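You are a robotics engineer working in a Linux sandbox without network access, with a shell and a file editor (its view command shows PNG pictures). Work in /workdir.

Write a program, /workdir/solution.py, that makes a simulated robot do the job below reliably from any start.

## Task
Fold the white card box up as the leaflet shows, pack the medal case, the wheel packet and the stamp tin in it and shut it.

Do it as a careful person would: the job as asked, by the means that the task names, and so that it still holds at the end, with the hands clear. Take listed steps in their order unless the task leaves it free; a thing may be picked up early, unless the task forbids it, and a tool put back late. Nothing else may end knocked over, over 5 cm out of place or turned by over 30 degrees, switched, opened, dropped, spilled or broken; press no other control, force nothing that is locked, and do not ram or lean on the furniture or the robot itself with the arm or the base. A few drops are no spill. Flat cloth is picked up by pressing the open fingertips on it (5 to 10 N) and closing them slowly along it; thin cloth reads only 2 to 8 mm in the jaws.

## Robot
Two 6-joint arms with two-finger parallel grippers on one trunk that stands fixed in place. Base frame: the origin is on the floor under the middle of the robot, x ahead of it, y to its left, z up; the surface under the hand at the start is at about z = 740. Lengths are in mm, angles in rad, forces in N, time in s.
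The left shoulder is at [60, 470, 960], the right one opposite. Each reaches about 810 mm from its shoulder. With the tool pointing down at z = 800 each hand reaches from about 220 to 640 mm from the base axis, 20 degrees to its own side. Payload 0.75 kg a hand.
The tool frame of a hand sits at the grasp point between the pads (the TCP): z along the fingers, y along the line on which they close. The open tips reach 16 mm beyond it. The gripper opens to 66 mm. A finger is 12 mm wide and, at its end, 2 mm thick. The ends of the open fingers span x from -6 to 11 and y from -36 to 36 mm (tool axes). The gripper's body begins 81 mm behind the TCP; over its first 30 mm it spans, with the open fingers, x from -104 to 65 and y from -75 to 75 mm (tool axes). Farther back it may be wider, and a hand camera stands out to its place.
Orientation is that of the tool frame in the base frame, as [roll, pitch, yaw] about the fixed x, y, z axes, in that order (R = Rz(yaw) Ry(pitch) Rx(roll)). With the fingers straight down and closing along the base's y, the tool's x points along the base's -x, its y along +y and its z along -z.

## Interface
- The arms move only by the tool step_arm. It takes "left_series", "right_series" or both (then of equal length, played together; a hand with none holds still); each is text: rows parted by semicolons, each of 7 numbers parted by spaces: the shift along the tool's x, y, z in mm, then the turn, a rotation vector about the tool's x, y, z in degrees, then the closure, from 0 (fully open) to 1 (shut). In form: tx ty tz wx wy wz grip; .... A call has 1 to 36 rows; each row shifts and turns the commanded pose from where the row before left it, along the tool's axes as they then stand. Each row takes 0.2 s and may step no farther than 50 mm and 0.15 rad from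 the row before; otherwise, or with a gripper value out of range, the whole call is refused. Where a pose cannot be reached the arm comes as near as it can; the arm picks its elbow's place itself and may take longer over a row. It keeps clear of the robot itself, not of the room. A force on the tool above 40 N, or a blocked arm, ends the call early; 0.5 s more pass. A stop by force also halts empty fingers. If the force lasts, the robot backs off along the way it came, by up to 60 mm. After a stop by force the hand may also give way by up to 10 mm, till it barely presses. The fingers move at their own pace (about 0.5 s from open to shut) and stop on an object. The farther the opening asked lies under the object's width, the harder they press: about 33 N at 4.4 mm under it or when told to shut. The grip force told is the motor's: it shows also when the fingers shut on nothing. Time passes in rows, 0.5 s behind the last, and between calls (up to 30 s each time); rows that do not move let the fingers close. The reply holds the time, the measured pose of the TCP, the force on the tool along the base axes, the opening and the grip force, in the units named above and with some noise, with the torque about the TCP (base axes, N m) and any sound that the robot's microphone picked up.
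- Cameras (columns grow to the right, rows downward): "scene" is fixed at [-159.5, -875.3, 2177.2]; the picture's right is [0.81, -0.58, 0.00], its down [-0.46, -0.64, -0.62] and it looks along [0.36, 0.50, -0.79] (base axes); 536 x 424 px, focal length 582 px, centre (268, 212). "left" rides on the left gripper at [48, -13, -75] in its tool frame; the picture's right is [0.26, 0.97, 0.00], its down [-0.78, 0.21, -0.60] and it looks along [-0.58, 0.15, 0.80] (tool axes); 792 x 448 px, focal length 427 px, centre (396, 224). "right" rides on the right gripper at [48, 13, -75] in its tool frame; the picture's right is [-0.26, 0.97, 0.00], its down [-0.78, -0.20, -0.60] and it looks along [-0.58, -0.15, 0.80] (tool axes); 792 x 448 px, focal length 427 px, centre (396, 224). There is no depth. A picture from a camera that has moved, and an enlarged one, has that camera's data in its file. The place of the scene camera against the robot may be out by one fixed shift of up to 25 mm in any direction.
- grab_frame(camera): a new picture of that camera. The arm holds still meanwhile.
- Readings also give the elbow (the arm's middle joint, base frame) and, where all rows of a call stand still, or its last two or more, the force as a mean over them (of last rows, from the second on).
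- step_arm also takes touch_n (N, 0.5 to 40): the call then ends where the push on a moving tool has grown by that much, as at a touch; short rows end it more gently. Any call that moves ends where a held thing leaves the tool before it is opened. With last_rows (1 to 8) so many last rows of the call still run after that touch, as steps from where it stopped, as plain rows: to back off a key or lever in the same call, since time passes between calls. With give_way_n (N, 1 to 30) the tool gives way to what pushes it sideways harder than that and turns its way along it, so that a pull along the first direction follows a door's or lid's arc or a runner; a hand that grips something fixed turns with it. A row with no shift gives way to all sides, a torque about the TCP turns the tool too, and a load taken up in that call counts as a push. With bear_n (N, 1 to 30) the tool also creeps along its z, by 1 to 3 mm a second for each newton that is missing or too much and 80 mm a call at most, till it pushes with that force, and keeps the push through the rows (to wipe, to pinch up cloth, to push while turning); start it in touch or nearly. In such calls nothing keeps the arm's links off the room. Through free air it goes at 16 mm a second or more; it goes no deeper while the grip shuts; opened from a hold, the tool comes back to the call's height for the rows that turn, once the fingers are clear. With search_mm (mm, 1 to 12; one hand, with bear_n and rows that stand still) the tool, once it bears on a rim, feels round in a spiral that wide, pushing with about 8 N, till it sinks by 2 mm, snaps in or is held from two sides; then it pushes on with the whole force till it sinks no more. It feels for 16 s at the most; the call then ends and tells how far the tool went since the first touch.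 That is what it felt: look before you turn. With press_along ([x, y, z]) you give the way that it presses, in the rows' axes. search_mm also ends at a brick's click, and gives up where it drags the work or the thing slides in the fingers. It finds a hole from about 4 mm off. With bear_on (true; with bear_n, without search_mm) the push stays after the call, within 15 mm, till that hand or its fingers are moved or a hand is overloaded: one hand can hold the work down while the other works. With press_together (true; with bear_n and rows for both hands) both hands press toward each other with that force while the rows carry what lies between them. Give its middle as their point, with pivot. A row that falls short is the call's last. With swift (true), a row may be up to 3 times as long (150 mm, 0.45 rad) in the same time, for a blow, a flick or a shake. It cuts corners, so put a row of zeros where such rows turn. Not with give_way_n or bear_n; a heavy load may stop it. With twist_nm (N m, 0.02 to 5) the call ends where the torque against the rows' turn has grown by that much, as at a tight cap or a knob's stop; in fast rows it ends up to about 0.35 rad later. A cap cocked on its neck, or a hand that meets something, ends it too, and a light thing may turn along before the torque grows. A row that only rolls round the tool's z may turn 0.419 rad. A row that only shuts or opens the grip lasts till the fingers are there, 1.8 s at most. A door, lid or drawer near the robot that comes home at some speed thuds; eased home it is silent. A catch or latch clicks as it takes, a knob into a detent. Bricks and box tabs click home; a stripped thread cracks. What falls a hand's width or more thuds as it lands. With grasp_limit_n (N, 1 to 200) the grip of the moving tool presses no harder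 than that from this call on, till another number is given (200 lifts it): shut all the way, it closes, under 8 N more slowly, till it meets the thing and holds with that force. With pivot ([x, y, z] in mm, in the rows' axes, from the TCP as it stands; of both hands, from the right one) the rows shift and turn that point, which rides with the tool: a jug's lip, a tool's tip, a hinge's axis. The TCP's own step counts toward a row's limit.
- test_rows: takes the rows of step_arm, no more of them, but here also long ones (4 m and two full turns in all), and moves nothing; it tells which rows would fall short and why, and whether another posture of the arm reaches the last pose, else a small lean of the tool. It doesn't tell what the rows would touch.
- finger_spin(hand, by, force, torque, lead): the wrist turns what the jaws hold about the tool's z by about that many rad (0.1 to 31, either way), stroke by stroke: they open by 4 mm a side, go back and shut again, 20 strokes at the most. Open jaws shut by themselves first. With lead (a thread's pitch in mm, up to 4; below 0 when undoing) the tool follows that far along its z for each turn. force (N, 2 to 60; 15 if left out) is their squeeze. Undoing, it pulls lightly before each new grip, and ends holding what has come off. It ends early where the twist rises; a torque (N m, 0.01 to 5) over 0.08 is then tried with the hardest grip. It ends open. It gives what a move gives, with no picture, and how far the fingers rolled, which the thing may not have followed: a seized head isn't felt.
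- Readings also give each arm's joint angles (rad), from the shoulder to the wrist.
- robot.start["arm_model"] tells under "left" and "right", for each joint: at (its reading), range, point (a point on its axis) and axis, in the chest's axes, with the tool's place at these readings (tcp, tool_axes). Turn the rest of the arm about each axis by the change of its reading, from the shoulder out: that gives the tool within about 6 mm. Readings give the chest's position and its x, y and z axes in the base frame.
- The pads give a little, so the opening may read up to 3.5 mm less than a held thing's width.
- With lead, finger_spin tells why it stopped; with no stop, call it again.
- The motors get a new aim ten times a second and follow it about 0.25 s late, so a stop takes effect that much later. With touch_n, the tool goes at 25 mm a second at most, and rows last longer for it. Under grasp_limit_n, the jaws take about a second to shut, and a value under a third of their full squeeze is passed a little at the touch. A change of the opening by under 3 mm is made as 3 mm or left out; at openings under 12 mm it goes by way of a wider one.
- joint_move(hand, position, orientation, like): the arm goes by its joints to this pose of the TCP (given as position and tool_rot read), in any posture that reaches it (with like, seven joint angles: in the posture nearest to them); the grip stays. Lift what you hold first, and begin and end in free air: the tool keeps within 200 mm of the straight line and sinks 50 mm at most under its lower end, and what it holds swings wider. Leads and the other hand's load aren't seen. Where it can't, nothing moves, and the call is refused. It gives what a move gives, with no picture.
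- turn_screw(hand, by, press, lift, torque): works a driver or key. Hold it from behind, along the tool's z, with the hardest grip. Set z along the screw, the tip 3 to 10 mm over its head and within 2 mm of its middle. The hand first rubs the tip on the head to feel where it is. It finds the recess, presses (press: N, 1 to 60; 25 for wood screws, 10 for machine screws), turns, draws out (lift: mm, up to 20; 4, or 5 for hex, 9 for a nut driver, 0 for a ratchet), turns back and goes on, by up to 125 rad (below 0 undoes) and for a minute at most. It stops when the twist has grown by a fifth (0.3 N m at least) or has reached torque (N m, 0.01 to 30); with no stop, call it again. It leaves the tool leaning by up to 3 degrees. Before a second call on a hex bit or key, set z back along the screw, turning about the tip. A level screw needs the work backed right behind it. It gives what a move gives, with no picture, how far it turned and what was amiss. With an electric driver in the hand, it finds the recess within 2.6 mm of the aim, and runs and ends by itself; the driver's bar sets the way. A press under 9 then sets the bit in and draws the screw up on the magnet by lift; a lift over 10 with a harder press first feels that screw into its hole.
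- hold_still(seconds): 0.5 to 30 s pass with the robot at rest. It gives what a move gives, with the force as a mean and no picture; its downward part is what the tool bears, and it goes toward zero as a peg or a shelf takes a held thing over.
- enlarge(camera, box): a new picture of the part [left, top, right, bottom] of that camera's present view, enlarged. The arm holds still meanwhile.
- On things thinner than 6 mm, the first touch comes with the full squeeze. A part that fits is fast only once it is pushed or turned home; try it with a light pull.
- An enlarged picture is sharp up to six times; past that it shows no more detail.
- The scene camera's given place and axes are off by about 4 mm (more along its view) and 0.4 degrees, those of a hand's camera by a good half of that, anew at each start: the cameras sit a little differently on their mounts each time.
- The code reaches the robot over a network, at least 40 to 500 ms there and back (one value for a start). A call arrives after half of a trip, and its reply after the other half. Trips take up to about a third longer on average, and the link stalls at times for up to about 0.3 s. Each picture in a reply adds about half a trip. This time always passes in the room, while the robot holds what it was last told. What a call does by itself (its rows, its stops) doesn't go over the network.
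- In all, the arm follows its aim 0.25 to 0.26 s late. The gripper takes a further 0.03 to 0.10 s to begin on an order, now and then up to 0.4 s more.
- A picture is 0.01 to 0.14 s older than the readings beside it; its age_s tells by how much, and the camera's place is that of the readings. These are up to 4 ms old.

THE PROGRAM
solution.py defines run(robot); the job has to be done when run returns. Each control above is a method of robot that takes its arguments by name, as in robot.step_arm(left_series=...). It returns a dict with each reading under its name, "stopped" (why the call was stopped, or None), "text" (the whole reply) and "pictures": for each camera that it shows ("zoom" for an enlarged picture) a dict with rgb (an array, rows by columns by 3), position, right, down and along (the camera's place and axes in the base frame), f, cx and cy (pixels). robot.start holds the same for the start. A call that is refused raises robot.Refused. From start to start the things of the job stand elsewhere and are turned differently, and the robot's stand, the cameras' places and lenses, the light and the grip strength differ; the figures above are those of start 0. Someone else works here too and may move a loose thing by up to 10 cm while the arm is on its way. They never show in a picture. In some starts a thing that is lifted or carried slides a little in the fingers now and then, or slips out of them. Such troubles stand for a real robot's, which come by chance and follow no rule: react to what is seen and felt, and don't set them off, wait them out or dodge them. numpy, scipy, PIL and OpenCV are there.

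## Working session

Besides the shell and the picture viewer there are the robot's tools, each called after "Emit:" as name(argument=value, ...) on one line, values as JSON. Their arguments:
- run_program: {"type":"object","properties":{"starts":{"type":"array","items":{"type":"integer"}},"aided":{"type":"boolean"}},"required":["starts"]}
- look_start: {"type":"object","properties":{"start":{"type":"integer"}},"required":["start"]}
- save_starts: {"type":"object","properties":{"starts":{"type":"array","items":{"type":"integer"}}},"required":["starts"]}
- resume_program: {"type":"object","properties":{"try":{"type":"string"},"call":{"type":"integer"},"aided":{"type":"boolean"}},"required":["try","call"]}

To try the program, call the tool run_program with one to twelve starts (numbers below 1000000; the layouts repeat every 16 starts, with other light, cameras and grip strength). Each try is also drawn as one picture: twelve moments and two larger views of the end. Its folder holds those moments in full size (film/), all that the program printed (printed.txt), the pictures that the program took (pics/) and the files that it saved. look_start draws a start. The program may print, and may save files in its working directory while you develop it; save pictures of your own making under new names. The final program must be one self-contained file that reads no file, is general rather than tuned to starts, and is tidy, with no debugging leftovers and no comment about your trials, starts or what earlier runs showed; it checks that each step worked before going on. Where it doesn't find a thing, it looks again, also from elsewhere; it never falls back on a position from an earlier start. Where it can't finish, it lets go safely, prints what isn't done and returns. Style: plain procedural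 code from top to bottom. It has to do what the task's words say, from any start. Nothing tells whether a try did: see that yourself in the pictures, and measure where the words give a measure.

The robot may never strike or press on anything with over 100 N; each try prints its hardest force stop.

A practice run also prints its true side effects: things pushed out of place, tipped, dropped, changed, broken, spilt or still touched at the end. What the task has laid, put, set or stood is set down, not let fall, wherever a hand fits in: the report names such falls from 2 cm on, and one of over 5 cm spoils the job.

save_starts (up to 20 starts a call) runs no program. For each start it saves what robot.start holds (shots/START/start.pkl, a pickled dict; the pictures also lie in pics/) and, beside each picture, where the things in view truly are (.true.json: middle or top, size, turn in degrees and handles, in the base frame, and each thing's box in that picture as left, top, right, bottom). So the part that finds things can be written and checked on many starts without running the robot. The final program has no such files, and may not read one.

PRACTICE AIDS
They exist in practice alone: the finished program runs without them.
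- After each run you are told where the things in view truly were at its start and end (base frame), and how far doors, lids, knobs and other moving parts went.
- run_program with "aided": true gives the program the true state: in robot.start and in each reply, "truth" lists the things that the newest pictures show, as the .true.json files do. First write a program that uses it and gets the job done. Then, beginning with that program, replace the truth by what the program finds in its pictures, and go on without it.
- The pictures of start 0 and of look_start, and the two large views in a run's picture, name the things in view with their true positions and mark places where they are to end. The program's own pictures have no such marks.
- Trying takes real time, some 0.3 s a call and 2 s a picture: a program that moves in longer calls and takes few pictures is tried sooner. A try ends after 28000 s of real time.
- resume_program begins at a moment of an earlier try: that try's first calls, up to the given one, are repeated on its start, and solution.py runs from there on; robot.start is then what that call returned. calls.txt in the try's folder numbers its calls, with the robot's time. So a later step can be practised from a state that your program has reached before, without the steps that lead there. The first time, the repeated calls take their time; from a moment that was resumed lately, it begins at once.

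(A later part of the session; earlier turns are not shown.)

```bash
cd /workdir; python3 -c "
from PIL import Image
import glob
for f in glob.glob('pics/*.png'): print(f, Image.open(f).size)
"; cat runs/008_start15/printed.txt | tail -40; cat dev/x2.py; ls dev/old
```

```text
pics/rect.png (1650, 930)
pics/m0.png (1608, 1272)
pics/a.png (1056, 572)
pics/cal_005_start2.png (1566, 1184)
pics/m1.png (1608, 1272)
pics/z.png (1608, 848)
pics/cal_005_start15.png (1566, 1184)
pics/b.png (1890, 900)
left 221 [0.22 0.28 0.25]
left 214 [0.22 0.28 0.25 0.28]
left 145 [0.22 0.28 0.27 0.28 0.26]
left 179 [0.22 0.31 0.35 0.3  0.26 0.35]
left 256 [0.22 0.31 0.37 0.3  0.25 0.34 0.25]
left 219 [0.22 0.35 0.36 0.3  0.26 0.37 0.25 0.29]
right 417 [0.22 0.35 0.36 0.3  0.26 0.37 0.25 0.29 0.23]
right 260 [0.22 0.35 0.37 0.3  0.26 0.37 0.25 0.29 0.23 0.27]
right 115 [0.22 0.36 0.37 0.3  0.26 0.37 0.25 0.3  0.28 0.33 0.35]
right 223 [0.22 0.37 0.38 0.29 0.26 0.37 0.25 0.3  0.29 0.36 0.36 0.3 ]
right 291 [0.22 0.38 0.38 0.29 0.26 0.37 0.25 0.3  0.29 0.35 0.35 0.32 0.26]
right 336 [0.22 0.4  0.39 0.3  0.26 0.38 0.26 0.3  0.28 0.36 0.35 0.31 0.28 0.33]
right 246 [0.23 0.49 0.41 0.32 0.27 0.4  0.28 0.31 0.25 0.35 0.41 0.31 0.29 0.32 0.37]
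box [417.91   9.55] 20.20934065626258
scene [  3.83  -0.1  -12.23] [-0.   -0.01 -0.46]
left [-2.95  0.88  1.74] [-0.07  0.27 -0.01  0.77  0.27 -0.56  0.27 -1.58  6.2  -0.01 -0.03  0.01]
right [2.51 0.49 1.72] [ 0.02  0.09 -0.   -1.78 -0.38  0.49  2.22  1.5  -1.84  0.03  0.16 -0.08]
saved cal 126.2
[cal] t=126 box [417, 15, 741] 21 tilt 0 
no -0.9 -2.356194490192345
no -0.9 -1.5707963267948966
no -0.9 -0.7853981633974483
no -0.9 0.0
no -0.9 0.7853981633974483
no -0.9 1.5707963267948966
no -0.9 2.356194490192345
[p] t=134 l tip [  6.9  12.3 136.4] err [ 1.1 -2.5 12.8] F [-5.  8.  4.] op 66| box [417, 15, 741] 21 tilt 0 
[p] t=138 l tip [  7.3  10.1 136.1] err [ 1.5 -4.6 12.4] F [-4.  5.  2.] op 66| box [417, 15, 741] 21 tilt 0 
no -1.7 -0.7853981633974483
[p] t=149 l tip [  7.2  10.3 133.9] err [ 1.3 -4.5 10.3] F [-2.  3.  2.] op 66| box [417, 15, 741] 21 tilt 0 
[p] t=154 l tip [  6.8  10.1 134.7] err [ 1.  -4.7 11. ] F [-4.  5.  2.] op 66| box [417, 15, 741] 21 tilt 0 
[p] t=158 l tip [  8.5   8.3 136.5] err [ 2.6 -6.4 12.8] F [ 1. -0.  4.] op 66| box [417, 15, 741] 21 tilt 0 
[p] t=162 l tip [  7.7   8.6 136.1] err [ 1.9 -6.1 12.4] F [ 2. -3.  1.] op 66| box [417, 15, 741] 21 tilt 0 
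[p] t=171 l tip [ 78.3 112.7 131.9] err [-3.1 -3.8  9. ] F [ 2. -9. -8.] op 66| box [417, 15, 741] 21 tilt 0 
[p] t=176 l tip [ 79.3 113.4 131.9] err [-2.1 -3.1  9. ] F [ 3. -6. -6.] op 66| box [417, 15, 741] 21 tilt 0 
[p] t=180 l tip [ 79.2 113.2 133.8] err [-2.2 -3.2 10.8] F [ 1. -6. -6.] op 66| box [417, 15, 741] 21 tilt 0 
[p] t=184 l tip [ 78.8 111.8 134.3] err [-2.6 -4.5 11.3] F [ 1. -7. -5.] op 66| box [417, 15, 741] 21 tilt 0 
no -0.2 0.7853981633974483
[p] t=196 l tip [ 79.4 114.2 132.8] err [-1.9 -2.3  9.9] F [-0. -3. -7.] op 66| box [417, 15, 741] 21 tilt 0 
[p] t=200 l tip [ 79.7 113.8 133.5] err [-1.7 -2.7 10.5] F [ 0. -3. -6.] op 66| box [417, 15, 741] 21 tilt 0 
def run(robot):
    begin(robot); calibrate(); save('cal'); say('cal')
    out=[]
    h='left'
    for tip,head,tilt in [((420,40,830),-0.9,1.2),((420,40,830),-1.7,1.15),((440,150,830),-0.2,1.1)]:
      for roll in np.radians([-135,-90,-45,0,45,90,135]):
        R=rot_z(head)@rot_y(-tilt)@rot_z(roll)@axes(-UP,vec(0,1,0))
        q=inverse(h,vec(*tip)+[0,0,40],R)
        if q is None: print('no',head,roll); continue
        play({h:swing_path(h,q)}); state['reply']=robot.hold_still(seconds=.5)
        p,T=pose_now(h)
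        uv=project(view_camera(state['scene']),(p-70*T[:,2])[None])[0]
        v=take_view('scene',[int(uv[0]-70),int(uv[1]-56),int(uv[0]+70),int(uv[1]+56)])
        out.append((p,T,view_camera(v),v['rgb'].astype('u1'))); say('p',h)
    pickle.dump(out,open('carve.pkl','wb'))
cal1.py
cal2.py
e1.py
e2.py
e3.py
fr.py
kin.py
lib0.py
model.py
outl.py
piv.py
rect.py
```

View /workdir/runs/008_start15/film.png

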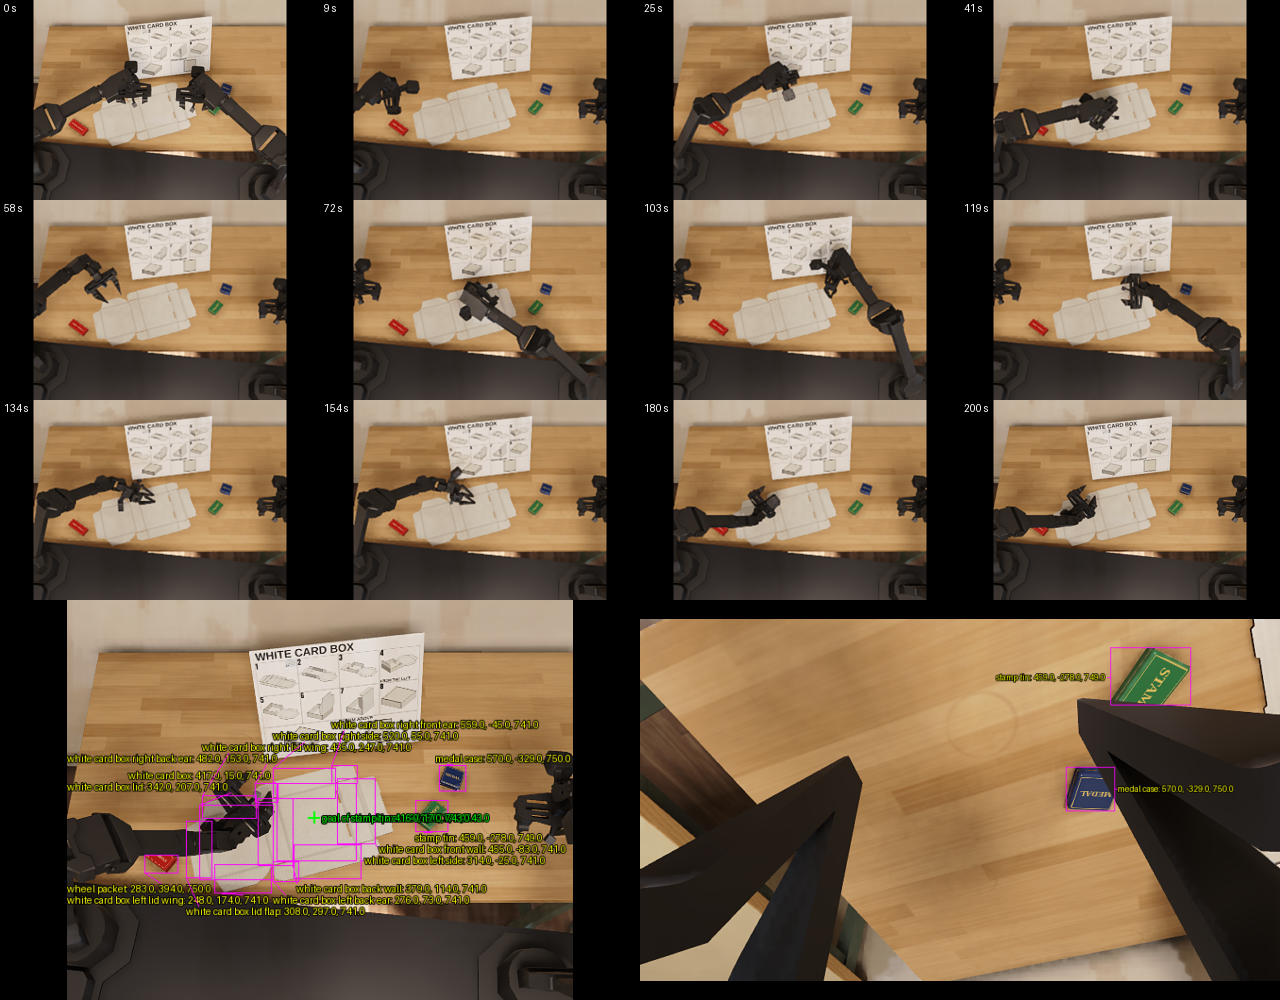

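View /workdir/pics/rect.png

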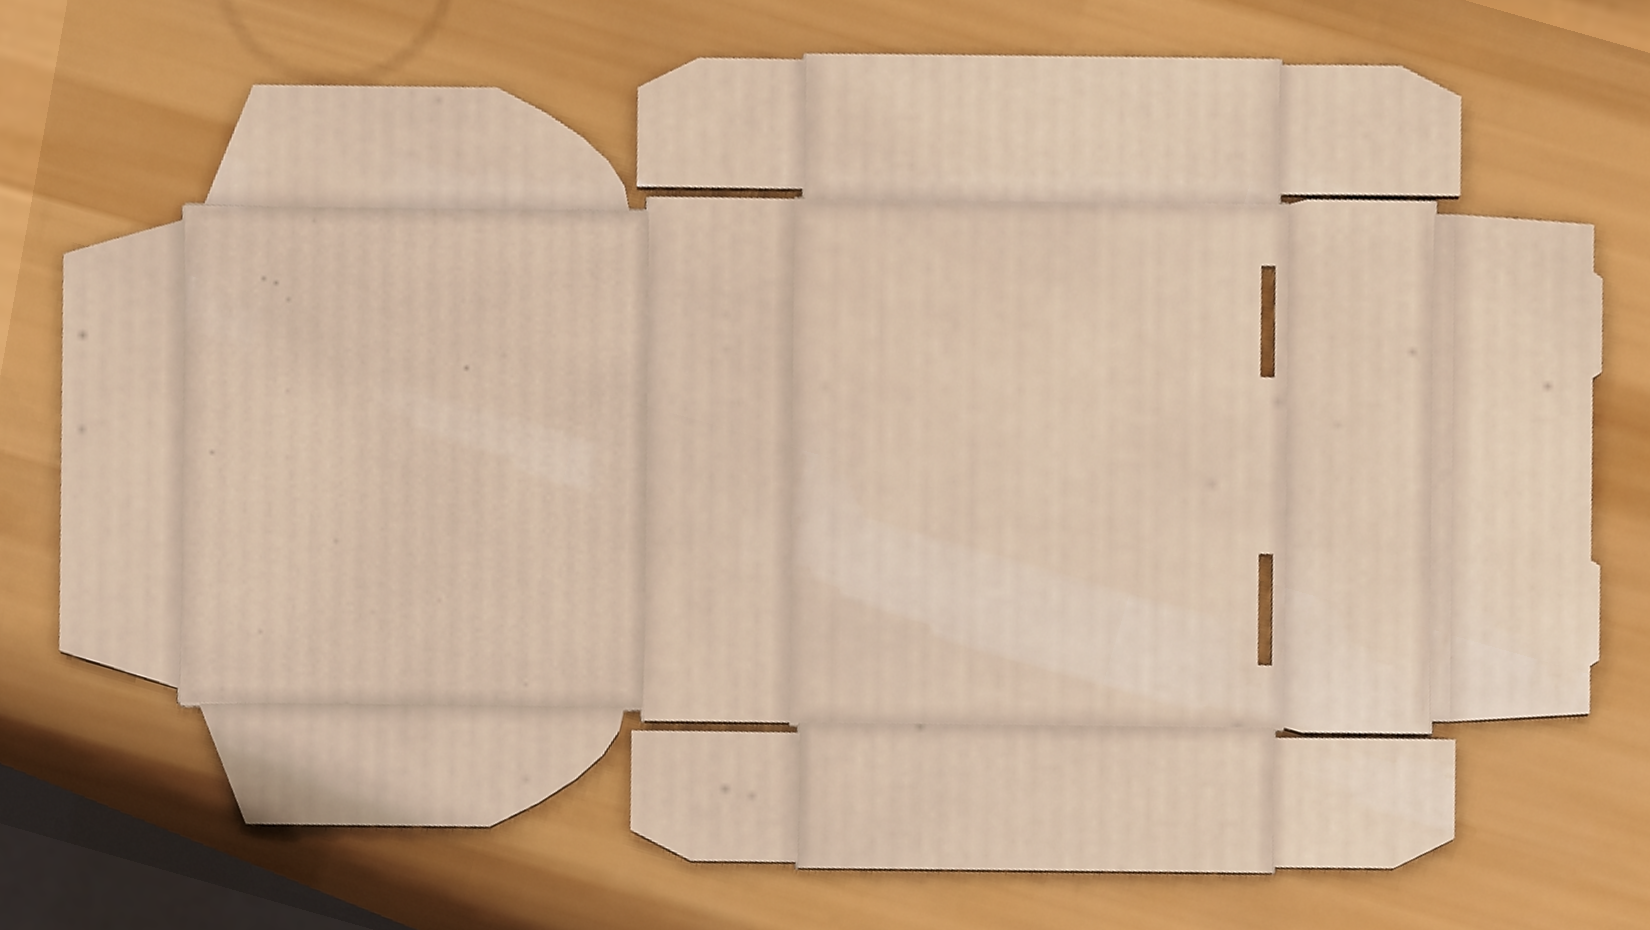

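```bash
cd /workdir/dev; python3 - <<'P'
s=open('d_motion.py').read()
s=s.replace("""    for hand in HANDS:
        take_over(hand)
        state['opening'][hand] = 66.0
""","""    for hand in HANDS:
        state['opening'][hand] = 66.0
        anchor(hand)
""")
s=s.replace("""def play(paths""","""def anchor(hand):
    \"\"\"Make the hand's command known, by ordering it to where it is.\"\"\"
    take_over(hand)
    reply = state['reply']
    state['reply'] = state['robot'].joint_move(hand=hand, position=list(reply[hand + '_position']),
                                               orientation=list(reply[hand + '_tool_rot']),
                                               like=list(reply[hand + '_joint angles']))


def play(paths""")
open('d_motion.py','w').write(s)
P
cat > e_box.py <<'P'


# ---------------------------------------------------------------- poses in the box frame


def at(tip, z, y, opening=0.0):
    """Pose with the finger tips at tip, pointing along z and closing along y, all in the box frame."""
    R, origin = box_frame(state['box'])
    T = R @ axes(z, y)
    return origin + R @ vec(*tip) - TIP * T[:, 2], T, opening
P
cat > x3.py <<'P'
def run(robot):
    begin(robot); 
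    for h in HANDS: print(h, read_pose(h)[0]-state['command'][h][0])
    calibrate(); say('cal','left','right')
    s=np.sin(np.radians(35)); c=np.cos(np.radians(35))
    L=lambda x,y,z: at((x,y,z),(0,-s,-c),vec(1,0,0))
    Rr=lambda x,y,z: at((x,y,z),(0,s,-c),vec(1,0,0))
    for h,f in(('left',L),('right',Rr)):
        for sg in (1,-1):
            p,T,_=f(0,60*SIDE[h],100); T=T@rot_z(0 if sg>0 else np.pi); print(h,sg,inverse(h,p,T), T[:,0])
    save('cal')
P
./mk.sh x3.py
```

```text
(no output)
```

Emit:
run_program(starts=[15], aided=true)

```text
start 15: the program ran to its end; ended at 126 s after 52 calls; force stops 0; side effects: none; picture: runs/009_start15/film.png
truly, at the start (base frame, mm): white card box middle [417.0, 15.0, 741.0], turned 21.0 degrees; medal case middle [570.0, -329.0, 750.0], turned -107.0 degrees; white card box inside top [416.0, 17.0, 743.0], turned 21.0 degrees; wheel packet middle [283.0, 394.0, 750.0], turned -119.0 degrees; stamp tin middle [459.0, -278.0, 749.0], turned -36.0 degrees; white card box back wall middle [379.0, 114.0, 741.0], turned to -0.0 degrees (shut 90.0, open 0.0); white card box left back ear middle [276.0, 73.0, 741.0], turned to 0.0 degrees (shut 90.0, open 0.0); white card box left front ear middle [353.0, -125.0, 741.0], turned to -0.0 degrees (shut 90.0, open 0.0); white card box lid middle [342.0, 207.0, 741.0], turned to 0.0 degrees (shut 90.0, open 0.0); white card box left lid wing middle [248.0, 174.0, 741.0], turned to 0.0 degrees (shut 90.0, open 0.0); white card box left side middle [314.0, -25.0, 741.0], turned to 0.0 degrees (shut 90.0, open 0.0); white card box front wall middle [455.0, -83.0, 741.0], turned to -0.0 degrees (shut 90.0, open 0.0); white card box right back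 ear middle [482.0, 153.0, 741.0], turned to 0.0 degrees (shut 90.0, open 0.0); white card box wall top middle [465.0, -109.0, 741.0], turned to -0.0 degrees (shut 90.0, open 0.0); white card box inner wall middle [475.0, -134.0, 741.0], turned to 0.0 degrees (shut 90.0, open 0.0); white card box right lid wing middle [435.0, 247.0, 741.0], turned to 0.0 degrees (shut 90.0, open 0.0)
truly, at the end (base frame, mm): white card box middle [417.0, 15.0, 741.0], turned 21.0 degrees; medal case middle [570.0, -329.0, 750.0], turned -107.0 degrees; white card box inside top [416.0, 17.0, 743.0], turned 21.0 degrees; wheel packet middle [283.0, 394.0, 750.0], turned -119.0 degrees; stamp tin middle [459.0, -278.0, 749.0], turned -36.0 degrees; white card box lid flap middle [308.0, 297.0, 741.0], turned to 0.0 degrees (shut 90.0, open 0.0); white card box right lid wing middle [435.0, 247.0, 741.0], turned to 0.0 degrees (shut 90.0, open 0.0); white card box lid middle [342.0, 207.0, 741.0], turned to 0.0 degrees (shut 90.0, open 0.0); white card box left lid wing middle [248.0, 174.0, 741.0], turned to 0.0 degrees (shut 90.0, open 0.0); white card box left front ear middle [353.0, -125.0, 741.0], turned to -0.0 degrees (shut 90.0, open 0.0); white card box right back ear middle [482.0, 153.0, 741.0], turned to 0.0 degrees (shut 90.0, open 0.0); white card box back wall middle [379.0, 114.0, 741.0], turned to -0.0 degrees (shut 90.0, open 0.0); white card box inner wall middle [475.0, -134.0, 741.0], turned to 0.0 degrees (shut 90.0, open 0.0)
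truly, parts that move: white card box back wall turns from 90 (shut) to 0 (open) degrees: -0 at the start, -0 to -0 on the way, -0 at the end; white card box left back ear turns from 90 (shut) to 0 (open) degrees: 0 at the start, 0 to 0 on the way, 0 at the end; white card box left front ear turns from 90 (shut) to 0 (open) degrees: -0 at the start, -0 to -0 on the way, -0 at the end; white card box lid turns from 90 (shut) to 0 (open) degrees: 0 at the start, 0 to 0 on the way, 0 at the end; white card box left lid wing turns from 90 (shut) to 0 (open) degrees: 0 at the start, 0 to 0 on the way, 0 at the end; white card box left side turns from 90 (shut) to 0 (open) degrees: 0 at the start, 0 to 0 on the way, 0 at the end; white card box front wall turns from 90 (shut) to 0 (open) degrees: -0 at the start, -0 to -0 on the way, -0 at the end; white card box right back ear turns from 90 (shut) to 0 (open) degrees: 0 at the start, 0 to 0 on the way, 0 at the end
left [ 0.2  0.  -2.4]
right [ 0.  -0.1 -2.3]
blank [416.37  16.52   0.37] 0.860258988592422
left 449 [0.22 0.26]
left 219 [0.22 0.26 0.25]
left 217 [0.22 0.26 0.25 0.27]
left 139 [0.22 0.26 0.27 0.28 0.28]
left 171 [0.22 0.27 0.28 0.29 0.28 0.28]
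left 265 [0.22 0.27 0.3  0.29 0.27 0.28 0.25]
left 201 [0.22 0.32 0.29 0.3  0.27 0.29 0.26 0.33]
right 422 [0.22 0.32 0.29 0.3  0.27 0.29 0.26 0.33 0.23]
right 266 [0.22 0.32 0.29 0.3  0.27 0.29 0.26 0.33 0.24 0.26]
right no match
right 219 [0.22 0.33 0.29 0.3  0.28 0.29 0.27 0.33 0.25 0.29 0.3 ]
right 293 [0.23 0.35 0.29 0.29 0.28 0.29 0.27 0.33 0.26 0.33 0.29 0.25]
right 305 [0.23 0.36 0.29 0.29 0.28 0.29 0.28 0.33 0.27 0.33 0.3  0.25 0.28]
right 222 [0.23 0.37 0.29 0.3  0.28 0.29 0.28 0.33 0.27 0.38 0.29 0.29 0.28 0.33]
box [418.28   9.57] 20.244208290221646
scene [  4.16  -0.26 -12.25] [-0.01 -0.01 -0.43]
left [-2.77  1.2   1.91] [-0.04  0.23 -0.01  0.72  0.28 -0.58  0.3  -1.58  6.12 -0.01  0.02 -0.01]
right [2.45 0.38 0.87] [ 0.03  0.17 -0.   -1.82 -0.29  0.53  2.24  1.37 -1.91  0.03  0.02  0.11]
[cal] t=126 l tip [ 67.2 442.4 257.3] err [0. 0. 0.] F [ 7. -3.  1.] op 66| r tip [-244.2 -399.5  257.7] err [-2.6  1.2  3.7] F [ 8. -1.  0.] op 66| box [417, 15, 741] 21 tilt 0 
left 1 [ 0.77  0.43  1.83  0.68  0.4  -1.01] [-0.28  0.77 -0.57]
left -1 [0.77 0.43 1.83 0.68 0.4  2.13] [ 0.28 -0.77  0.57]
right 1 [0.63 0.75 1.24 0.68 1.07 1.54] [-0.28  0.77  0.57]
right -1 [ 0.63  0.75  1.24  0.68  1.07 -1.61] [ 0.28 -0.77 -0.57]
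saved cal 126.4
```

```bash
cd /workdir/dev; cat >> dbg.py <<'P'
def lean(deg,heading):
    """z direction: leaning by deg toward heading (deg, box frame)"""
    a,h=np.radians(deg),np.radians(heading); return vec(np.sin(a)*np.cos(h),np.sin(a)*np.sin(h),-np.cos(a))
def go(hand,pose,**o):
    q=inverse(hand,pose[0],pose[1]); assert q is not None,('unreachable',hand,pose[0])
    return play({hand:swing_path(hand,q,pose[2])},**o)
def snap(radius=170,c=(0,0,0)):
    R,o=box_frame(state['box']); return zoomed_scene(o+R@vec(*c),radius)
def still(t=0.5): state['reply']=state['robot'].hold_still(seconds=t)
def angles(tag,*h):
    if 'truth' in state['reply']: pass
    r=state['robot'].grab_frame(camera='scene'); still(); say(tag,*h)
def padpose(point,z,y,opening,finger):
    """pose with the tip of one finger's pad (finger=+1: the one at +y) at point"""
    T=axes(z,y); return at(vec(*point)-finger*opening/2*T[:,1],z,y,opening)
P
cat > x4.py <<'P'
def run(robot):
    load(robot)
    X=vec(1,0,0)
    hold=lambda z: at((10,45,z),lean(35,-90),-X,0)
    zr=rot_y(np.radians(-10))@lean(25,90)
    yr=rot_y(np.radians(-10))@X
    pad=lambda x,z,op=66: padpose((x,-20,z),zr,yr,op,-1)
    go('left',hold(60)); go('right',pad(-143,60)); say('above','left','right')
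    move('left',hold(12)); move('left',hold(0),step=3); say('hold','left')
    move('right',pad(-143,12)); move('right',pad(-143,0),step=3); say('down','right')
    move('right',pad(-131,0.5),step=2); say('press','right'); snap()
    for a in (10,20,35,50):
        r=np.radians(a); move('right',pad(-86.6-44.5*np.cos(r),1.5+44.5*np.sin(r)),step=3); say('lift %d'%a,'right','left')
    snap()
    move('right',pad(-88,36),step=3); say('up','right','left'); snap()
    move('right',pad(-125,36),step=5); say('released','right'); still(3); say('3s')
    move('right',pad(-125,30),pad(-75,30),step=5); say('over','right');
    move('right',pad(-115,30),step=5); say('released','right'); still(3); say('3s')
    move('right',pad(-63,26),step=5); say('over','right');
    move('right',pad(-110,26),step=5); say('released','right'); still(3); say('3s'); still(20); say('23s'); snap()
P
./mk.sh x4.py 009 cal
```

```text
resume 009_start15 ['52', '126.4', 's', 'step_arm'] 126.4
```

Emit:
resume_program(try="009_start15", call=52, aided=true)

```text
start 15: the program ran to its end; ended at 201 s after 25 calls; force stops 0; side effects: sale box is still touched; picture: runs/010_start15/film.png
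truly, at the start (base frame, mm): white card box middle [417.0, 15.0, 741.0], turned 21.0 degrees; medal case middle [570.0, -329.0, 750.0], turned -107.0 degrees; white card box inside top [416.0, 17.0, 743.0], turned 21.0 degrees; wheel packet middle [283.0, 394.0, 750.0], turned -119.0 degrees; stamp tin middle [459.0, -278.0, 749.0], turned -36.0 degrees; white card box back wall middle [379.0, 114.0, 741.0], turned to -0.0 degrees (shut 90.0, open 0.0); white card box left back ear middle [276.0, 73.0, 741.0], turned to 0.0 degrees (shut 90.0, open 0.0); white card box left front ear middle [353.0, -125.0, 741.0], turned to -0.0 degrees (shut 90.0, open 0.0); white card box lid middle [342.0, 207.0, 741.0], turned to 0.0 degrees (shut 90.0, open 0.0); white card box left lid wing middle [248.0, 174.0, 741.0], turned to 0.0 degrees (shut 90.0, open 0.0); white card box left side middle [314.0, -25.0, 741.0], turned to 0.0 degrees (shut 90.0, open 0.0); white card box front wall middle [455.0, -83.0, 741.0], turned to -0.0 degrees (shut 90.0, open 0.0); white card box right back ear middle [482.0, 153.0, 741.0], turned to 0.0 degrees (shut 90.0, open 0.0); white card box wall top middle [465.0, -109.0, 741.0], turned to -0.0 degrees (shut 90.0, open 0.0); white card box inner wall middle [475.0, -134.0, 741.0], turned to 0.0 degrees (shut 90.0, open 0.0); white card box right lid wing middle [435.0, 247.0, 741.0], turned to 0.0 degrees (shut 90.0, open 0.0)
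truly, at the end (base frame, mm): white card box middle [419.0, 14.0, 741.0], turned 21.0 degrees; medal case middle [570.0, -329.0, 750.0], turned -107.0 degrees; white card box inside top [418.0, 16.0, 743.0], turned 21.0 degrees; wheel packet middle [283.0, 394.0, 750.0], turned -119.0 degrees; stamp tin middle [459.0, -278.0, 749.0], turned -36.0 degrees; white card box back wall middle [380.0, 113.0, 741.0], turned to 0.0 degrees (shut 90.0, open 0.0); white card box left side middle [316.0, -26.0, 742.0], turned to 0.2 degrees (shut 90.0, open 0.0); white card box left front ear middle [355.0, -126.0, 742.0], turned to -0.0 degrees (shut 90.0, open 0.0); white card box right side middle [522.0, 55.0, 742.0], turned to 0.0 degrees (shut 90.0, open 0.0); white card box right back ear middle [483.0, 153.0, 742.0], turned to 0.0 degrees (shut 90.0, open 0.0); white card box front wall middle [457.0, -84.0, 741.0], turned to -0.0 degrees (shut 90.0, open 0.0); white card box left back ear middle [277.0, 72.0, 742.0], turned to 0.0 degrees (shut 90.0, open 0.0); white card box wall top middle [467.0, -110.0, 741.0], turned to -0.0 degrees (shut 90.0, open 0.0); white card box lid middle [343.0, 206.0, 741.0], turned to -0.0 degrees (shut 90.0, open 0.0); white card box inner wall middle [477.0, -135.0, 741.0], turned to 0.0 degrees (shut 90.0, open 0.0); white card box right lid wing middle [436.0, 246.0, 742.0], turned to 0.0 degrees (shut 90.0, open 0.0)
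truly, parts that move: white card box back wall turns from 90 (shut) to 0 (open) degrees: -0 at the start, -0 to -0 on the way, 0 at the end; white card box left back ear turns from 90 (shut) to 0 (open) degrees: 0 at the start, 0 to 0 on the way, 0 at the end; white card box left front ear turns from 90 (shut) to 0 (open) degrees: -0 at the start, -0 to -0 on the way, -0 at the end; white card box lid turns from 90 (shut) to 0 (open) degrees: 0 at the start, 0 to 0 on the way, -0 at the end; white card box left lid wing turns from 90 (shut) to 0 (open) degrees: 0 at the start, 0 to 0 on the way, 0 at the end; white card box left side turns from 90 (shut) to 0 (open) degrees: 0 at the start, 0 to 0.2 on the way, 0.2 at the end; white card box front wall turns from 90 (shut) to 0 (open) degrees: -0 at the start, -0 to -0 on the way, -0 at the end; white card box right back ear turns from 90 (shut) to 0 (open) degrees: 0 at the start, 0 to 0 on the way, 0 at the end
[above] t=135 l tip [10.3 43.  62.1] err [ 0.3 -2.   2.1] F [-3.  6.  3.] op 0| r tip [-110.2  -18.9   66.4] err [0.3 1.1 0.7] F [-7. -5.  4.] op 66| box [417, 15, 741] 21 tilt 0 
[hold] t=139 l tip [10.6 41.4  5. ] err [ 0.5 -3.5  5. ] F [-3.  8.  9.] op 0| box [418, 15, 742] 21 tilt 0 
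[down] t=143 r tip [-110.1  -19.1    6.8] err [0.3 0.9 1. ] F [-5. -3.  6.] op 66| box [418, 14, 741] 21 tilt 0 
[press] t=145 r tip [-101.   -18.9    7.2] err [-2.4  1.   1. ] F [-9. -5.  4.] op 66| box [418, 14, 741] 21 tilt 0 
[lift 10] t=147 r tip [-98.4 -19.1  14.1] err [-0.5  0.9 -0.9] F [ 2.  1. -7.] op 66| l tip [11.1 41.2  5.2] err [ 1.  -3.6  5.2] F [-3.  6.  8.] op 0| box [419, 14, 741] 21 tilt 0 
[lift 20] t=148 r tip [-97.4 -19.9  21.3] err [-1.5  0.1 -1.2] F [ 1. -1. -7.] op 66| l tip [11.  41.1  5.2] err [ 1.  -3.7  5.2] F [-3.  5.  9.] op 0| box [419, 14, 741] 21 tilt 0 
[lift 35] t=150 r tip [-91.9 -19.9  31.1] err [-1.4  0.  -1.7] F [ 0.  1. -7.] op 66| l tip [11.  41.1  5.2] err [ 1.  -3.7  5.2] F [-3.  6.  8.] op 0| box [419, 14, 741] 21 tilt 0 
[lift 50] t=151 r tip [-83.  -20.3  41. ] err [-0.3 -0.3 -0.3] F [ 0.  1. -7.] op 66| l tip [11.1 41.1  5.3] err [ 1.1 -3.8  5.2] F [-2.  6.  8.] op 0| box [419, 14, 741] 21 tilt 0 
[up] t=155 r tip [-56.3 -18.6  41.6] err [-0.8  1.3 -0.1] F [-10.  -4.   2.] op 66| l tip [11.1 41.1  5.3] err [ 1.1 -3.8  5.2] F [-2.  6.  8.] op 0| box [419, 14, 741] 21 tilt 0 
[released] t=157 r tip [-92.4 -20.4  40.6] err [ 0.1 -0.4 -1.1] F [10.  4. -6.] op 66| box [419, 14, 741] 21 tilt 0 
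[3s] t=161 box [419, 14, 741] 21 tilt 0 
[over] t=164 r tip [-44.1 -19.1  37.5] err [-1.6  0.8  1.8] F [-10.  -5.   2.] op 66| box [419, 14, 741] 21 tilt 0 
[released] t=167 r tip [-83.7 -20.4  35. ] err [-1.2 -0.4 -0.7] F [10.  5. -6.] op 66| box [419, 14, 741] 21 tilt 0 
[3s] t=171 box [419, 14, 741] 21 tilt 0 
[over] t=174 r tip [-31.2 -19.   32.1] err [-0.8  1.   0.4] F [-10.  -5.   3.] op 66| box [419, 14, 741] 21 tilt 0 
[released] t=176 r tip [-76.5 -19.9  30.4] err [ 1.1  0.1 -1.3] F [11.  7. -6.] op 66| box [419, 14, 741] 21 tilt 0 
[3s] t=180 box [419, 14, 741] 21 tilt 0 
[23s] t=201 box [419, 14, 741] 21 tilt 0
```

```bash
cd /workdir; cat > dev/sheet.py <<'P'
import sys,glob
from PIL import Image, ImageDraw
# usage: sheet.py RUNPREFIX pattern [cols] [width] [indices]
d=sorted(glob.glob('/workdir/runs/'+sys.argv[1]+'*'))[0]
fs=sorted(glob.glob(d+'/pics/*'+sys.argv[2]+'*.png'))
cols=int(sys.argv[3]) if len(sys.argv)>3 else 2; w=int(sys.argv[4]) if len(sys.argv)>4 else 600
if len(sys.argv)>5: fs=eval('fs['+sys.argv[5]+']') if ':' in sys.argv[5] else [fs[int(i)] for i in sys.argv[5].split(',')]
ims=[Image.open(f).convert('RGB') for f in fs]; ims=[i.resize((w,int(i.height*w/i.width)),Image.LANCZOS) for i in ims]
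h=max(i.height for i in ims); S=Image.new('RGB',(cols*w,h*((len(ims)+cols-1)//cols)))
for k,i in enumerate(ims):
    ImageDraw.Draw(i).text((4,4),fs[k].split('/')[-1],fill=(255,255,0)); S.paste(i,(k%cols*w,k//cols*h))
S.save('/workdir/pics/s.png'); print(len(ims),S.size)
P
ls runs/010*/pics | grep png | tr '\n' ' '; python3 dev/sheet.py 010 zoom 2 600 -4:
```

```text
079_zoom.png 085_zoom.png 087_zoom.png 101_zoom.png 4 (1200, 948)
```

View /workdir/pics/s.png

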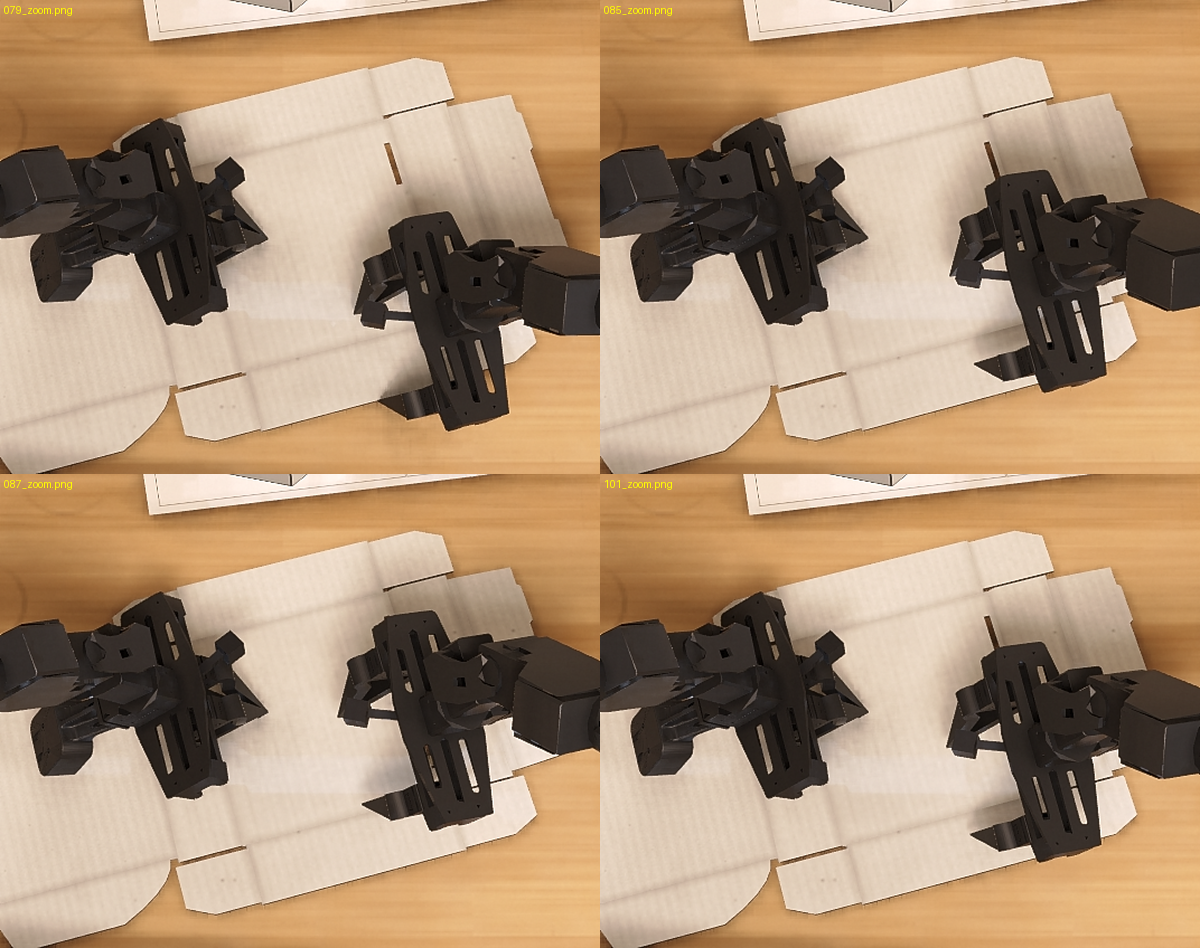

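```bash
cd /workdir/dev; cat > x4.py <<'P'
def run(robot):
    load(robot)
    X=vec(1,0,0)
    hold=lambda z: at((10,45,z),lean(35,-90),-X,0)
    go('left',hold(60)); 
    move('left',hold(12)); move('left',hold(-3),step=3); say('hold','left')
    for tilt,ln in((10,25),(30,10)):
        zr=rot_y(np.radians(-tilt))@lean(ln,90)
        yr=rot_y(np.radians(-tilt))@X
        pad=lambda x,z,op=66: padpose((x,-20,z),zr,yr,op,-1)
        go('right',pad(-145,60)); say('above','right')
        move('right',pad(-145,12)); move('right',pad(-145,-2),step=3); say('down','right')
        for x in(-136,-132,-128,-124): move('right',pad(x,-1),step=2); say('press %d'%x,'right')
        snap(60,(-134,-20,0))
        for z in (3,6,10,15,20): move('right',pad(-124+z*z/96,z),step=2); say('lift %d'%z,'right')
        snap(60,(-134,-20,0))
        move('right',pad(-145,25)); say('off')
P
./mk.sh x4.py 009 cal
```

```text
resume 009_start15 ['52', '126.4', 's', 'step_arm'] 126.4
```

Emit:
resume_program(try="009_start15", call=52, aided=true)

```text
start 15: the program crashed; ended at 160 s after 19 calls; force stops 0; side effects: sale box is still touched; picture: runs/011_start15/film.png
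truly, at the start (base frame, mm): white card box middle [417.0, 15.0, 741.0], turned 21.0 degrees; medal case middle [570.0, -329.0, 750.0], turned -107.0 degrees; white card box inside top [416.0, 17.0, 743.0], turned 21.0 degrees; wheel packet middle [283.0, 394.0, 750.0], turned -119.0 degrees; stamp tin middle [459.0, -278.0, 749.0], turned -36.0 degrees; white card box back wall middle [379.0, 114.0, 741.0], turned to -0.0 degrees (shut 90.0, open 0.0); white card box left back ear middle [276.0, 73.0, 741.0], turned to 0.0 degrees (shut 90.0, open 0.0); white card box left front ear middle [353.0, -125.0, 741.0], turned to -0.0 degrees (shut 90.0, open 0.0); white card box lid middle [342.0, 207.0, 741.0], turned to 0.0 degrees (shut 90.0, open 0.0); white card box left lid wing middle [248.0, 174.0, 741.0], turned to 0.0 degrees (shut 90.0, open 0.0); white card box left side middle [314.0, -25.0, 741.0], turned to 0.0 degrees (shut 90.0, open 0.0); white card box front wall middle [455.0, -83.0, 741.0], turned to -0.0 degrees (shut 90.0, open 0.0); white card box right back ear middle [482.0, 153.0, 741.0], turned to 0.0 degrees (shut 90.0, open 0.0); white card box wall top middle [465.0, -109.0, 741.0], turned to -0.0 degrees (shut 90.0, open 0.0); white card box inner wall middle [475.0, -134.0, 741.0], turned to 0.0 degrees (shut 90.0, open 0.0); white card box right lid wing middle [435.0, 247.0, 741.0], turned to 0.0 degrees (shut 90.0, open 0.0)
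truly, at the end (base frame, mm): white card box middle [423.0, 13.0, 741.0], turned 22.0 degrees; medal case middle [570.0, -329.0, 750.0], turned -107.0 degrees; white card box inside top [422.0, 14.0, 743.0], turned 22.0 degrees; wheel packet middle [283.0, 394.0, 750.0], turned -119.0 degrees; stamp tin middle [459.0, -278.0, 749.0], turned -36.0 degrees; white card box back wall middle [383.0, 111.0, 741.0], turned to 0.0 degrees (shut 90.0, open 0.0); white card box left side middle [320.0, -29.0, 742.0], turned to 1.1 degrees (shut 90.0, open 0.0); white card box right back ear middle [486.0, 151.0, 742.0], turned to 0.0 degrees (shut 90.0, open 0.0); white card box right side middle [525.0, 54.0, 742.0], turned to 0.0 degrees (shut 90.0, open 0.0); white card box left front ear middle [360.0, -128.0, 742.0], turned to 0.0 degrees (shut 90.0, open 0.0); white card box left back ear middle [281.0, 69.0, 742.0], turned to 0.0 degrees (shut 90.0, open 0.0); white card box lid middle [346.0, 204.0, 741.0], turned to -0.0 degrees (shut 90.0, open 0.0); white card box front wall middle [462.0, -86.0, 742.0], turned to 0.0 degrees (shut 90.0, open 0.0); white card box right lid wing middle [438.0, 244.0, 742.0], turned to 0.0 degrees (shut 90.0, open 0.0); white card box wall top middle [472.0, -111.0, 742.0], turned to -0.0 degrees (shut 90.0, open 0.0); white card box right front ear middle [565.0, -46.0, 742.0], turned to 0.0 degrees (shut 90.0, open 0.0)
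truly, parts that move: white card box back wall turns from 90 (shut) to 0 (open) degrees: -0 at the start, -0 to -0 on the way, 0 at the end; white card box left back ear turns from 90 (shut) to 0 (open) degrees: 0 at the start, 0 to 0 on the way, 0 at the end; white card box left front ear turns from 90 (shut) to 0 (open) degrees: -0 at the start, -0 to -0 on the way, 0 at the end; white card box lid turns from 90 (shut) to 0 (open) degrees: 0 at the start, 0 to 0 on the way, -0 at the end; white card box left lid wing turns from 90 (shut) to 0 (open) degrees: 0 at the start, 0 to 0 on the way, 0 at the end; white card box left side turns from 90 (shut) to 0 (open) degrees: 0 at the start, 0 to 2.1 on the way, 1.1 at the end; white card box front wall turns from 90 (shut) to 0 (open) degrees: -0 at the start, -0 to -0 on the way, 0 at the end; white card box right back ear turns from 90 (shut) to 0 (open) degrees: 0 at the start, 0 to 0 on the way, 0 at the end
[hold] t=135 l tip [11.4 39.3  5.1] err [ 1.4 -5.5  8. ] F [-3.  8. 12.] op 0| box [420, 12, 741] 21 tilt 0 
[above] t=139 r tip [-113.2  -20.7   68.4] err [-0.8 -0.7  2.6] F [-7. -4.  3.] op 66| box [420, 12, 741] 21 tilt 0 
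[down] t=143 r tip [-113.5  -19.     6.6] err [-1.   0.8  2.8] F [-9. -8. 11.] op 66| box [420, 12, 741] 21 tilt 0 
[press -136] t=145 r tip [-106.3  -17.5    6.6] err [-2.7  2.5  1.8] F [-10.  -4.   5.] op 66| box [420, 12, 741] 21 tilt 0 
[press -132] t=146 r tip [-102.5  -16.8    6.7] err [-2.9  3.1  2. ] F [-12.  -6.   9.] op 66| box [420, 12, 741] 21 tilt 0 
[press -128] t=147 r tip [-100.1  -16.1    6.5] err [-4.5  3.8  1.8] F [-12.  -6.   9.] op 66| box [420, 12, 741] 21 tilt 0 
[press -124] t=149 r tip [-99.  -15.    6.1] err [-7.3  4.9  1.4] F [-15.  -8.  10.] op 66| box [421, 12, 741] 21 tilt 0 
[lift 3] t=151 r tip [-97.9 -16.2   6.7] err [-6.2  3.8 -2. ] F [-2.  0. -7.] op 66| box [422, 12, 741] 21 tilt 0 
[lift 6] t=152 r tip [-97.4 -16.5   8.1] err [-6.   3.6 -3.5] F [-2. -0. -8.] op 66| box [422, 12, 741] 22 tilt 0 side-=2
[lift 10] t=153 r tip [-91.9 -19.3  14.4] err [-1.3  0.7 -1.3] F [ 2.  0. -8.] op 66| box [423, 13, 741] 22 tilt 0 side-=1
[lift 15] t=154 r tip [-90.4 -19.7  20. ] err [-1.2  0.3 -0.8] F [ 1.  1. -6.] op 66| box [423, 13, 741] 22 tilt 0 side-=1
[lift 20] t=156 r tip [-87.9 -20.8  23.5] err [-0.5 -0.8 -2.2] F [ 1.  1. -7.] op 66| box [423, 13, 741] 22 tilt 0 side-=1
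[off] t=158 box [423, 13, 741] 22 tilt 0 side-=1
[above] t=160 r tip [-116.2  -20.2   75.9] err [ 0.2 -0.2 -0.6] F [ 6.  7. -6.] op 66| box [423, 13, 741] 22 tilt 0 side-=1
Traceback (most recent call last):
  File "solution.py", line 609, in run
    move('right',pad(-145,12)); move('right',pad(-145,-2),step=3); say('down','right')
    ~~~~^^^^^^^^^^^^^^^^^^^^^^
  File "solution.py", line 463, in move
    return play({hand: straight_path(hand, poses, step)}, **options)
                       ~~~~~~~~~~~~~^^^^^^^^^^^^^^^^^^^
  File "solution.py", line 442, in straight_path
    raise Trouble('the %s hand cannot reach %s' % (hand, np.round(p1)))
<run_path>.Trouble: the right hand cannot reach [310. -55. 782.]
```

```bash
cd /workdir/dev; cat > x4.py <<'P'
def run(robot):
    load(robot)
    X=vec(1,0,0); Y=vec(0,1,0)
    hold=lambda z: at((10,45,z),lean(35,-90),-X,0)
    go('left',hold(60)); 
    move('left',hold(12)); move('left',hold(-3),step=3); say('hold','left')
    state['box'][:2]+=(3,-3)
    zr=lean(52,90)
    for sg in(1,-1):
        T=padpose((110,-150,0),zr,sg*UP,66,-sg); print(inverse('right',*T[:2]))
    sg=1
    pad=lambda x,y,z,op=66: padpose((x,y,z),zr,sg*UP,op,-sg)
    go('right',pad(108,-155,60)); say('above','right')
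    move('right',pad(108,-155,12)); move('right',pad(108,-155,-3),step=3); say('down','right')
    for y in(-142,-138,-134,-130,-126,-120,-110,-100): move('right',pad(108,y,-2),step=2); say('press %d'%y,'right')
    snap(60,(108,-120,0))
    move('right',pad(108,-155,5)); say('off')
    for sg in(1,): 
        move('right',pad(0,-205,30),pad(0,-205,10)); move('right',pad(0,-205,-3),step=3); say('down','right')
        for y in(-186,-182,-178,-174,-170,-160,-150,-140): move('right',pad(0,y,-2),step=2); say('press %d'%y,'right')
        snap(80,(0,-160,0))
        move('right',pad(0,-205,5)); say('off')
P
./mk.sh x4.py 009 cal
```

```text
resume 009_start15 ['52', '126.4', 's', 'step_arm'] 126.4
```

Emit:
resume_program(try="009_start15", call=52, aided=true)

```text
start 15: the program crashed; ended at 135 s after 3 calls; force stops 0; side effects: sale box is still touched; picture: runs/012_start15/film.png
truly, at the start (base frame, mm): white card box middle [417.0, 15.0, 741.0], turned 21.0 degrees; medal case middle [570.0, -329.0, 750.0], turned -107.0 degrees; white card box inside top [416.0, 17.0, 743.0], turned 21.0 degrees; wheel packet middle [283.0, 394.0, 750.0], turned -119.0 degrees; stamp tin middle [459.0, -278.0, 749.0], turned -36.0 degrees; white card box back wall middle [379.0, 114.0, 741.0], turned to -0.0 degrees (shut 90.0, open 0.0); white card box left back ear middle [276.0, 73.0, 741.0], turned to 0.0 degrees (shut 90.0, open 0.0); white card box left front ear middle [353.0, -125.0, 741.0], turned to -0.0 degrees (shut 90.0, open 0.0); white card box lid middle [342.0, 207.0, 741.0], turned to 0.0 degrees (shut 90.0, open 0.0); white card box left lid wing middle [248.0, 174.0, 741.0], turned to 0.0 degrees (shut 90.0, open 0.0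); white card box left side middle [314.0, -25.0, 741.0], turned to 0.0 degrees (shut 90.0, open 0.0); white card box front wall middle [455.0, -83.0, 741.0], turned to -0.0 degrees (shut 90.0, open 0.0); white card box right back ear middle [482.0, 153.0, 741.0], turned to 0.0 degrees (shut 90.0, open 0.0); white card box wall top middle [465.0, -109.0, 741.0], turned to -0.0 degrees (shut 90.0, open 0.0); white card box inner wall middle [475.0, -134.0, 741.0], turned to 0.0 degrees (shut 90.0, open 0.0); white card box right lid wing middle [435.0, 247.0, 741.0], turned to 0.0 degrees (shut 90.0, open 0.0)
truly, at the end (base frame, mm): white card box middle [419.0, 12.0, 741.0], turned 21.0 degrees; medal case middle [570.0, -329.0, 750.0], turned -107.0 degrees; white card box inside top [419.0, 14.0, 743.0], turned 21.0 degrees; wheel packet middle [283.0, 394.0, 750.0], turned -119.0 degrees; stamp tin middle [459.0, -278.0, 749.0], turned -36.0 degrees; white card box back wall middle [381.0, 111.0, 742.0], turned to 0.0 degrees (shut 90.0, open 0.0); white card box right back ear middle [484.0, 150.0, 742.0], turned to 0.0 degrees (shut 90.0, open 0.0); white card box right side middle [523.0, 52.0, 742.0], turned to 0.0 degrees (shut 90.0, open 0.0); white card box left back ear middle [278.0, 70.0, 742.0], turned to 0.0 degrees (shut 90.0, open 0.0); white card box left side middle [316.0, -28.0, 742.0], turned to 0.0 degrees (shut 90.0, open 0.0); white card box lid middle [345.0, 205.0, 742.0], turned to -0.0 degrees (shut 90.0, open 0.0); white card box front wall middle [458.0, -86.0, 742.0], turned to 0.0 degrees (shut 90.0, open 0.0); white card box right lid wing middle [437.0, 244.0, 742.0], turned to 0.0 degrees (shut 90.0, open 0.0); white card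 box wall top middle [468.0, -112.0, 742.0], turned to -0.0 degrees (shut 90.0, open 0.0); white card box right front ear middle [561.0, -48.0, 742.0], turned to 0.0 degrees (shut 90.0, open 0.0); white card box left lid wing middle [250.0, 171.0, 742.0], turned to 0.0 degrees (shut 90.0, open 0.0)
truly, parts that move: white card box back wall turns from 90 (shut) to 0 (open) degrees: -0 at the start, -0 to -0 on the way, 0 at the end; white card box left back ear turns from 90 (shut) to 0 (open) degrees: 0 at the start, 0 to 0 on the way, 0 at the end; white card box left front ear turns from 90 (shut) to 0 (open) degrees: -0 at the start, -0 to -0 on the way, -0 at the end; white card box lid turns from 90 (shut) to 0 (open) degrees: 0 at the start, 0 to 0 on the way, -0 at the end; white card box left lid wing turns from 90 (shut) to 0 (open) degrees: 0 at the start, 0 to 0 on the way, 0 at the end; white card box left side turns from 90 (shut) to 0 (open) degrees: 0 at the start, 0 to 0 on the way, 0 at the end; white card box front wall turns from 90 (shut) to 0 (open) degrees: -0 at the start, -0 to -0 on the way, 0 at the end; white card box right back ear turns from 90 (shut) to 0 (open) degrees: 0 at the start, 0 to 0 on the way, 0 at the end
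[hold] t=135 l tip [11.4 39.6  5.1] err [ 1.3 -5.2  7.9] F [-3.  8. 12.] op 0| box [419, 12, 741] 21 tilt 0 
None
None
Traceback (most recent call last):
  File "solution.py", line 610, in run
    go('right',pad(108,-155,60)); say('above','right')
    ~~^^^^^^^^^^^^^^^^^^^^^^^^^^
  File "solution.py", line 586, in go
    q=inverse(hand,pose[0],pose[1]); assert q is not None,('unreachable',hand,pose[0])
                                            ^^^^^^^^^^^^^
AssertionError: ('unreachable', 'right', array([573.57, -94.26, 835.85]))
```

```bash
cd /workdir/dev; cat > dry.py <<'P'
import sys,runpy,numpy as np,io,contextlib
from scipy.spatial.transform import Rotation as Ro
g=runpy.run_path('/workdir/solution.py'); G=g['run'].__globals__; state=G['state']
class Fake:
    class Refused(Exception): pass
    def __init__(s): s.start={}; s.t=0; s.pose=None
    def rep(s):
        if s.pose is None: s.pose={h:[state['command'][h][0].copy(),state['command'][h][1].copy(),state['opening'][h]] for h in('left','right')}
        r={'clock':s.t,'stopped':None,'text':''}
        for h,(p,R,o) in s.pose.items():
            q=G['inverse'](h,p,R,like=state['aim'][h],strict=False)
            r.update({h+'_position':list(p),h+'_tool_rot':list(Ro.from_matrix(R).as_euler('xyz')),h+'_ft_force':np.zeros(3),h+'_opening':o,h+'_finger_force':0,h+'_joint angles':list(np.insert(q,2,0))})
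        return r
    def hold_still(s,seconds): s.t+=seconds; return s.rep()
    def step_arm(s,**k):
        s.rep()
        for h in('left','right'):
            if h+'_series' in k:
                rows=np.array([[float(v) for v in r.split()] for r in k[h+'_series'].split(';')])
                assert len(rows)<=36 and np.linalg.norm(rows[:,:3],axis=1).max()<=50 and np.radians(np.linalg.norm(rows[:,3:6],axis=1)).max()<=.15,'refused'
                for r in rows:
                    p,R,_=s.pose[h]; s.pose[h]=[p+R@r[:3],R@G['rot'](np.radians(r[3:6])),66*(1-r[6])]
        s.t+=.2*len(rows)+.5
        return s.rep()
    def grab_frame(s,camera,box=None):
        p={'rgb':np.zeros((20,20,3),'u1'),'position':[0,0,2000],'right':[1,0,0],'down':[0,-1,0],'along':[0,0,-1],'f':500,'cx':10,'cy':10}
        return {'pictures':{camera:p,'zoom':p}}
    enlarge=grab_frame
import os; os.chdir('/tmp')
out=io.StringIO()
try:
    with contextlib.redirect_stdout(out): g['run'](Fake())
    print('dry ok', state['reply']['clock'])
except Exception as e:
    import traceback; print(out.getvalue()[-400:]); print(''.join(traceback.format_exc().splitlines(True)[-9:]))
if len(sys.argv)>1: print(out.getvalue())
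P
sed -i 's/pad(108,/pad(-108,/g; s/(108,-120,0)/(-108,-120,0)/; s/(110,-150,0)/(-110,-150,0)/' x4.py; ./mk.sh x4.py 009 cal; python3 dry.py v | head -5
```

```text
dry ok 47.10000000000001
[hold] t=9 l tip [13.1 38.   5.3] err [ 2.9 -6.8  8.1] F [0. 0. 0.] op 0| 
[ 0.41  0.69  1.9   1.22  0.99 -0.89]
[0.41 0.69 1.9  1.22 0.99 2.25]
[above] t=12 r tip [-101.2 -133.7   91.9] err [6.6 1.  5.9] F [0. 0. 0.] op 66| resume 009_start15 ['52', '126.4', 's', 'step_arm'] 126.4
```

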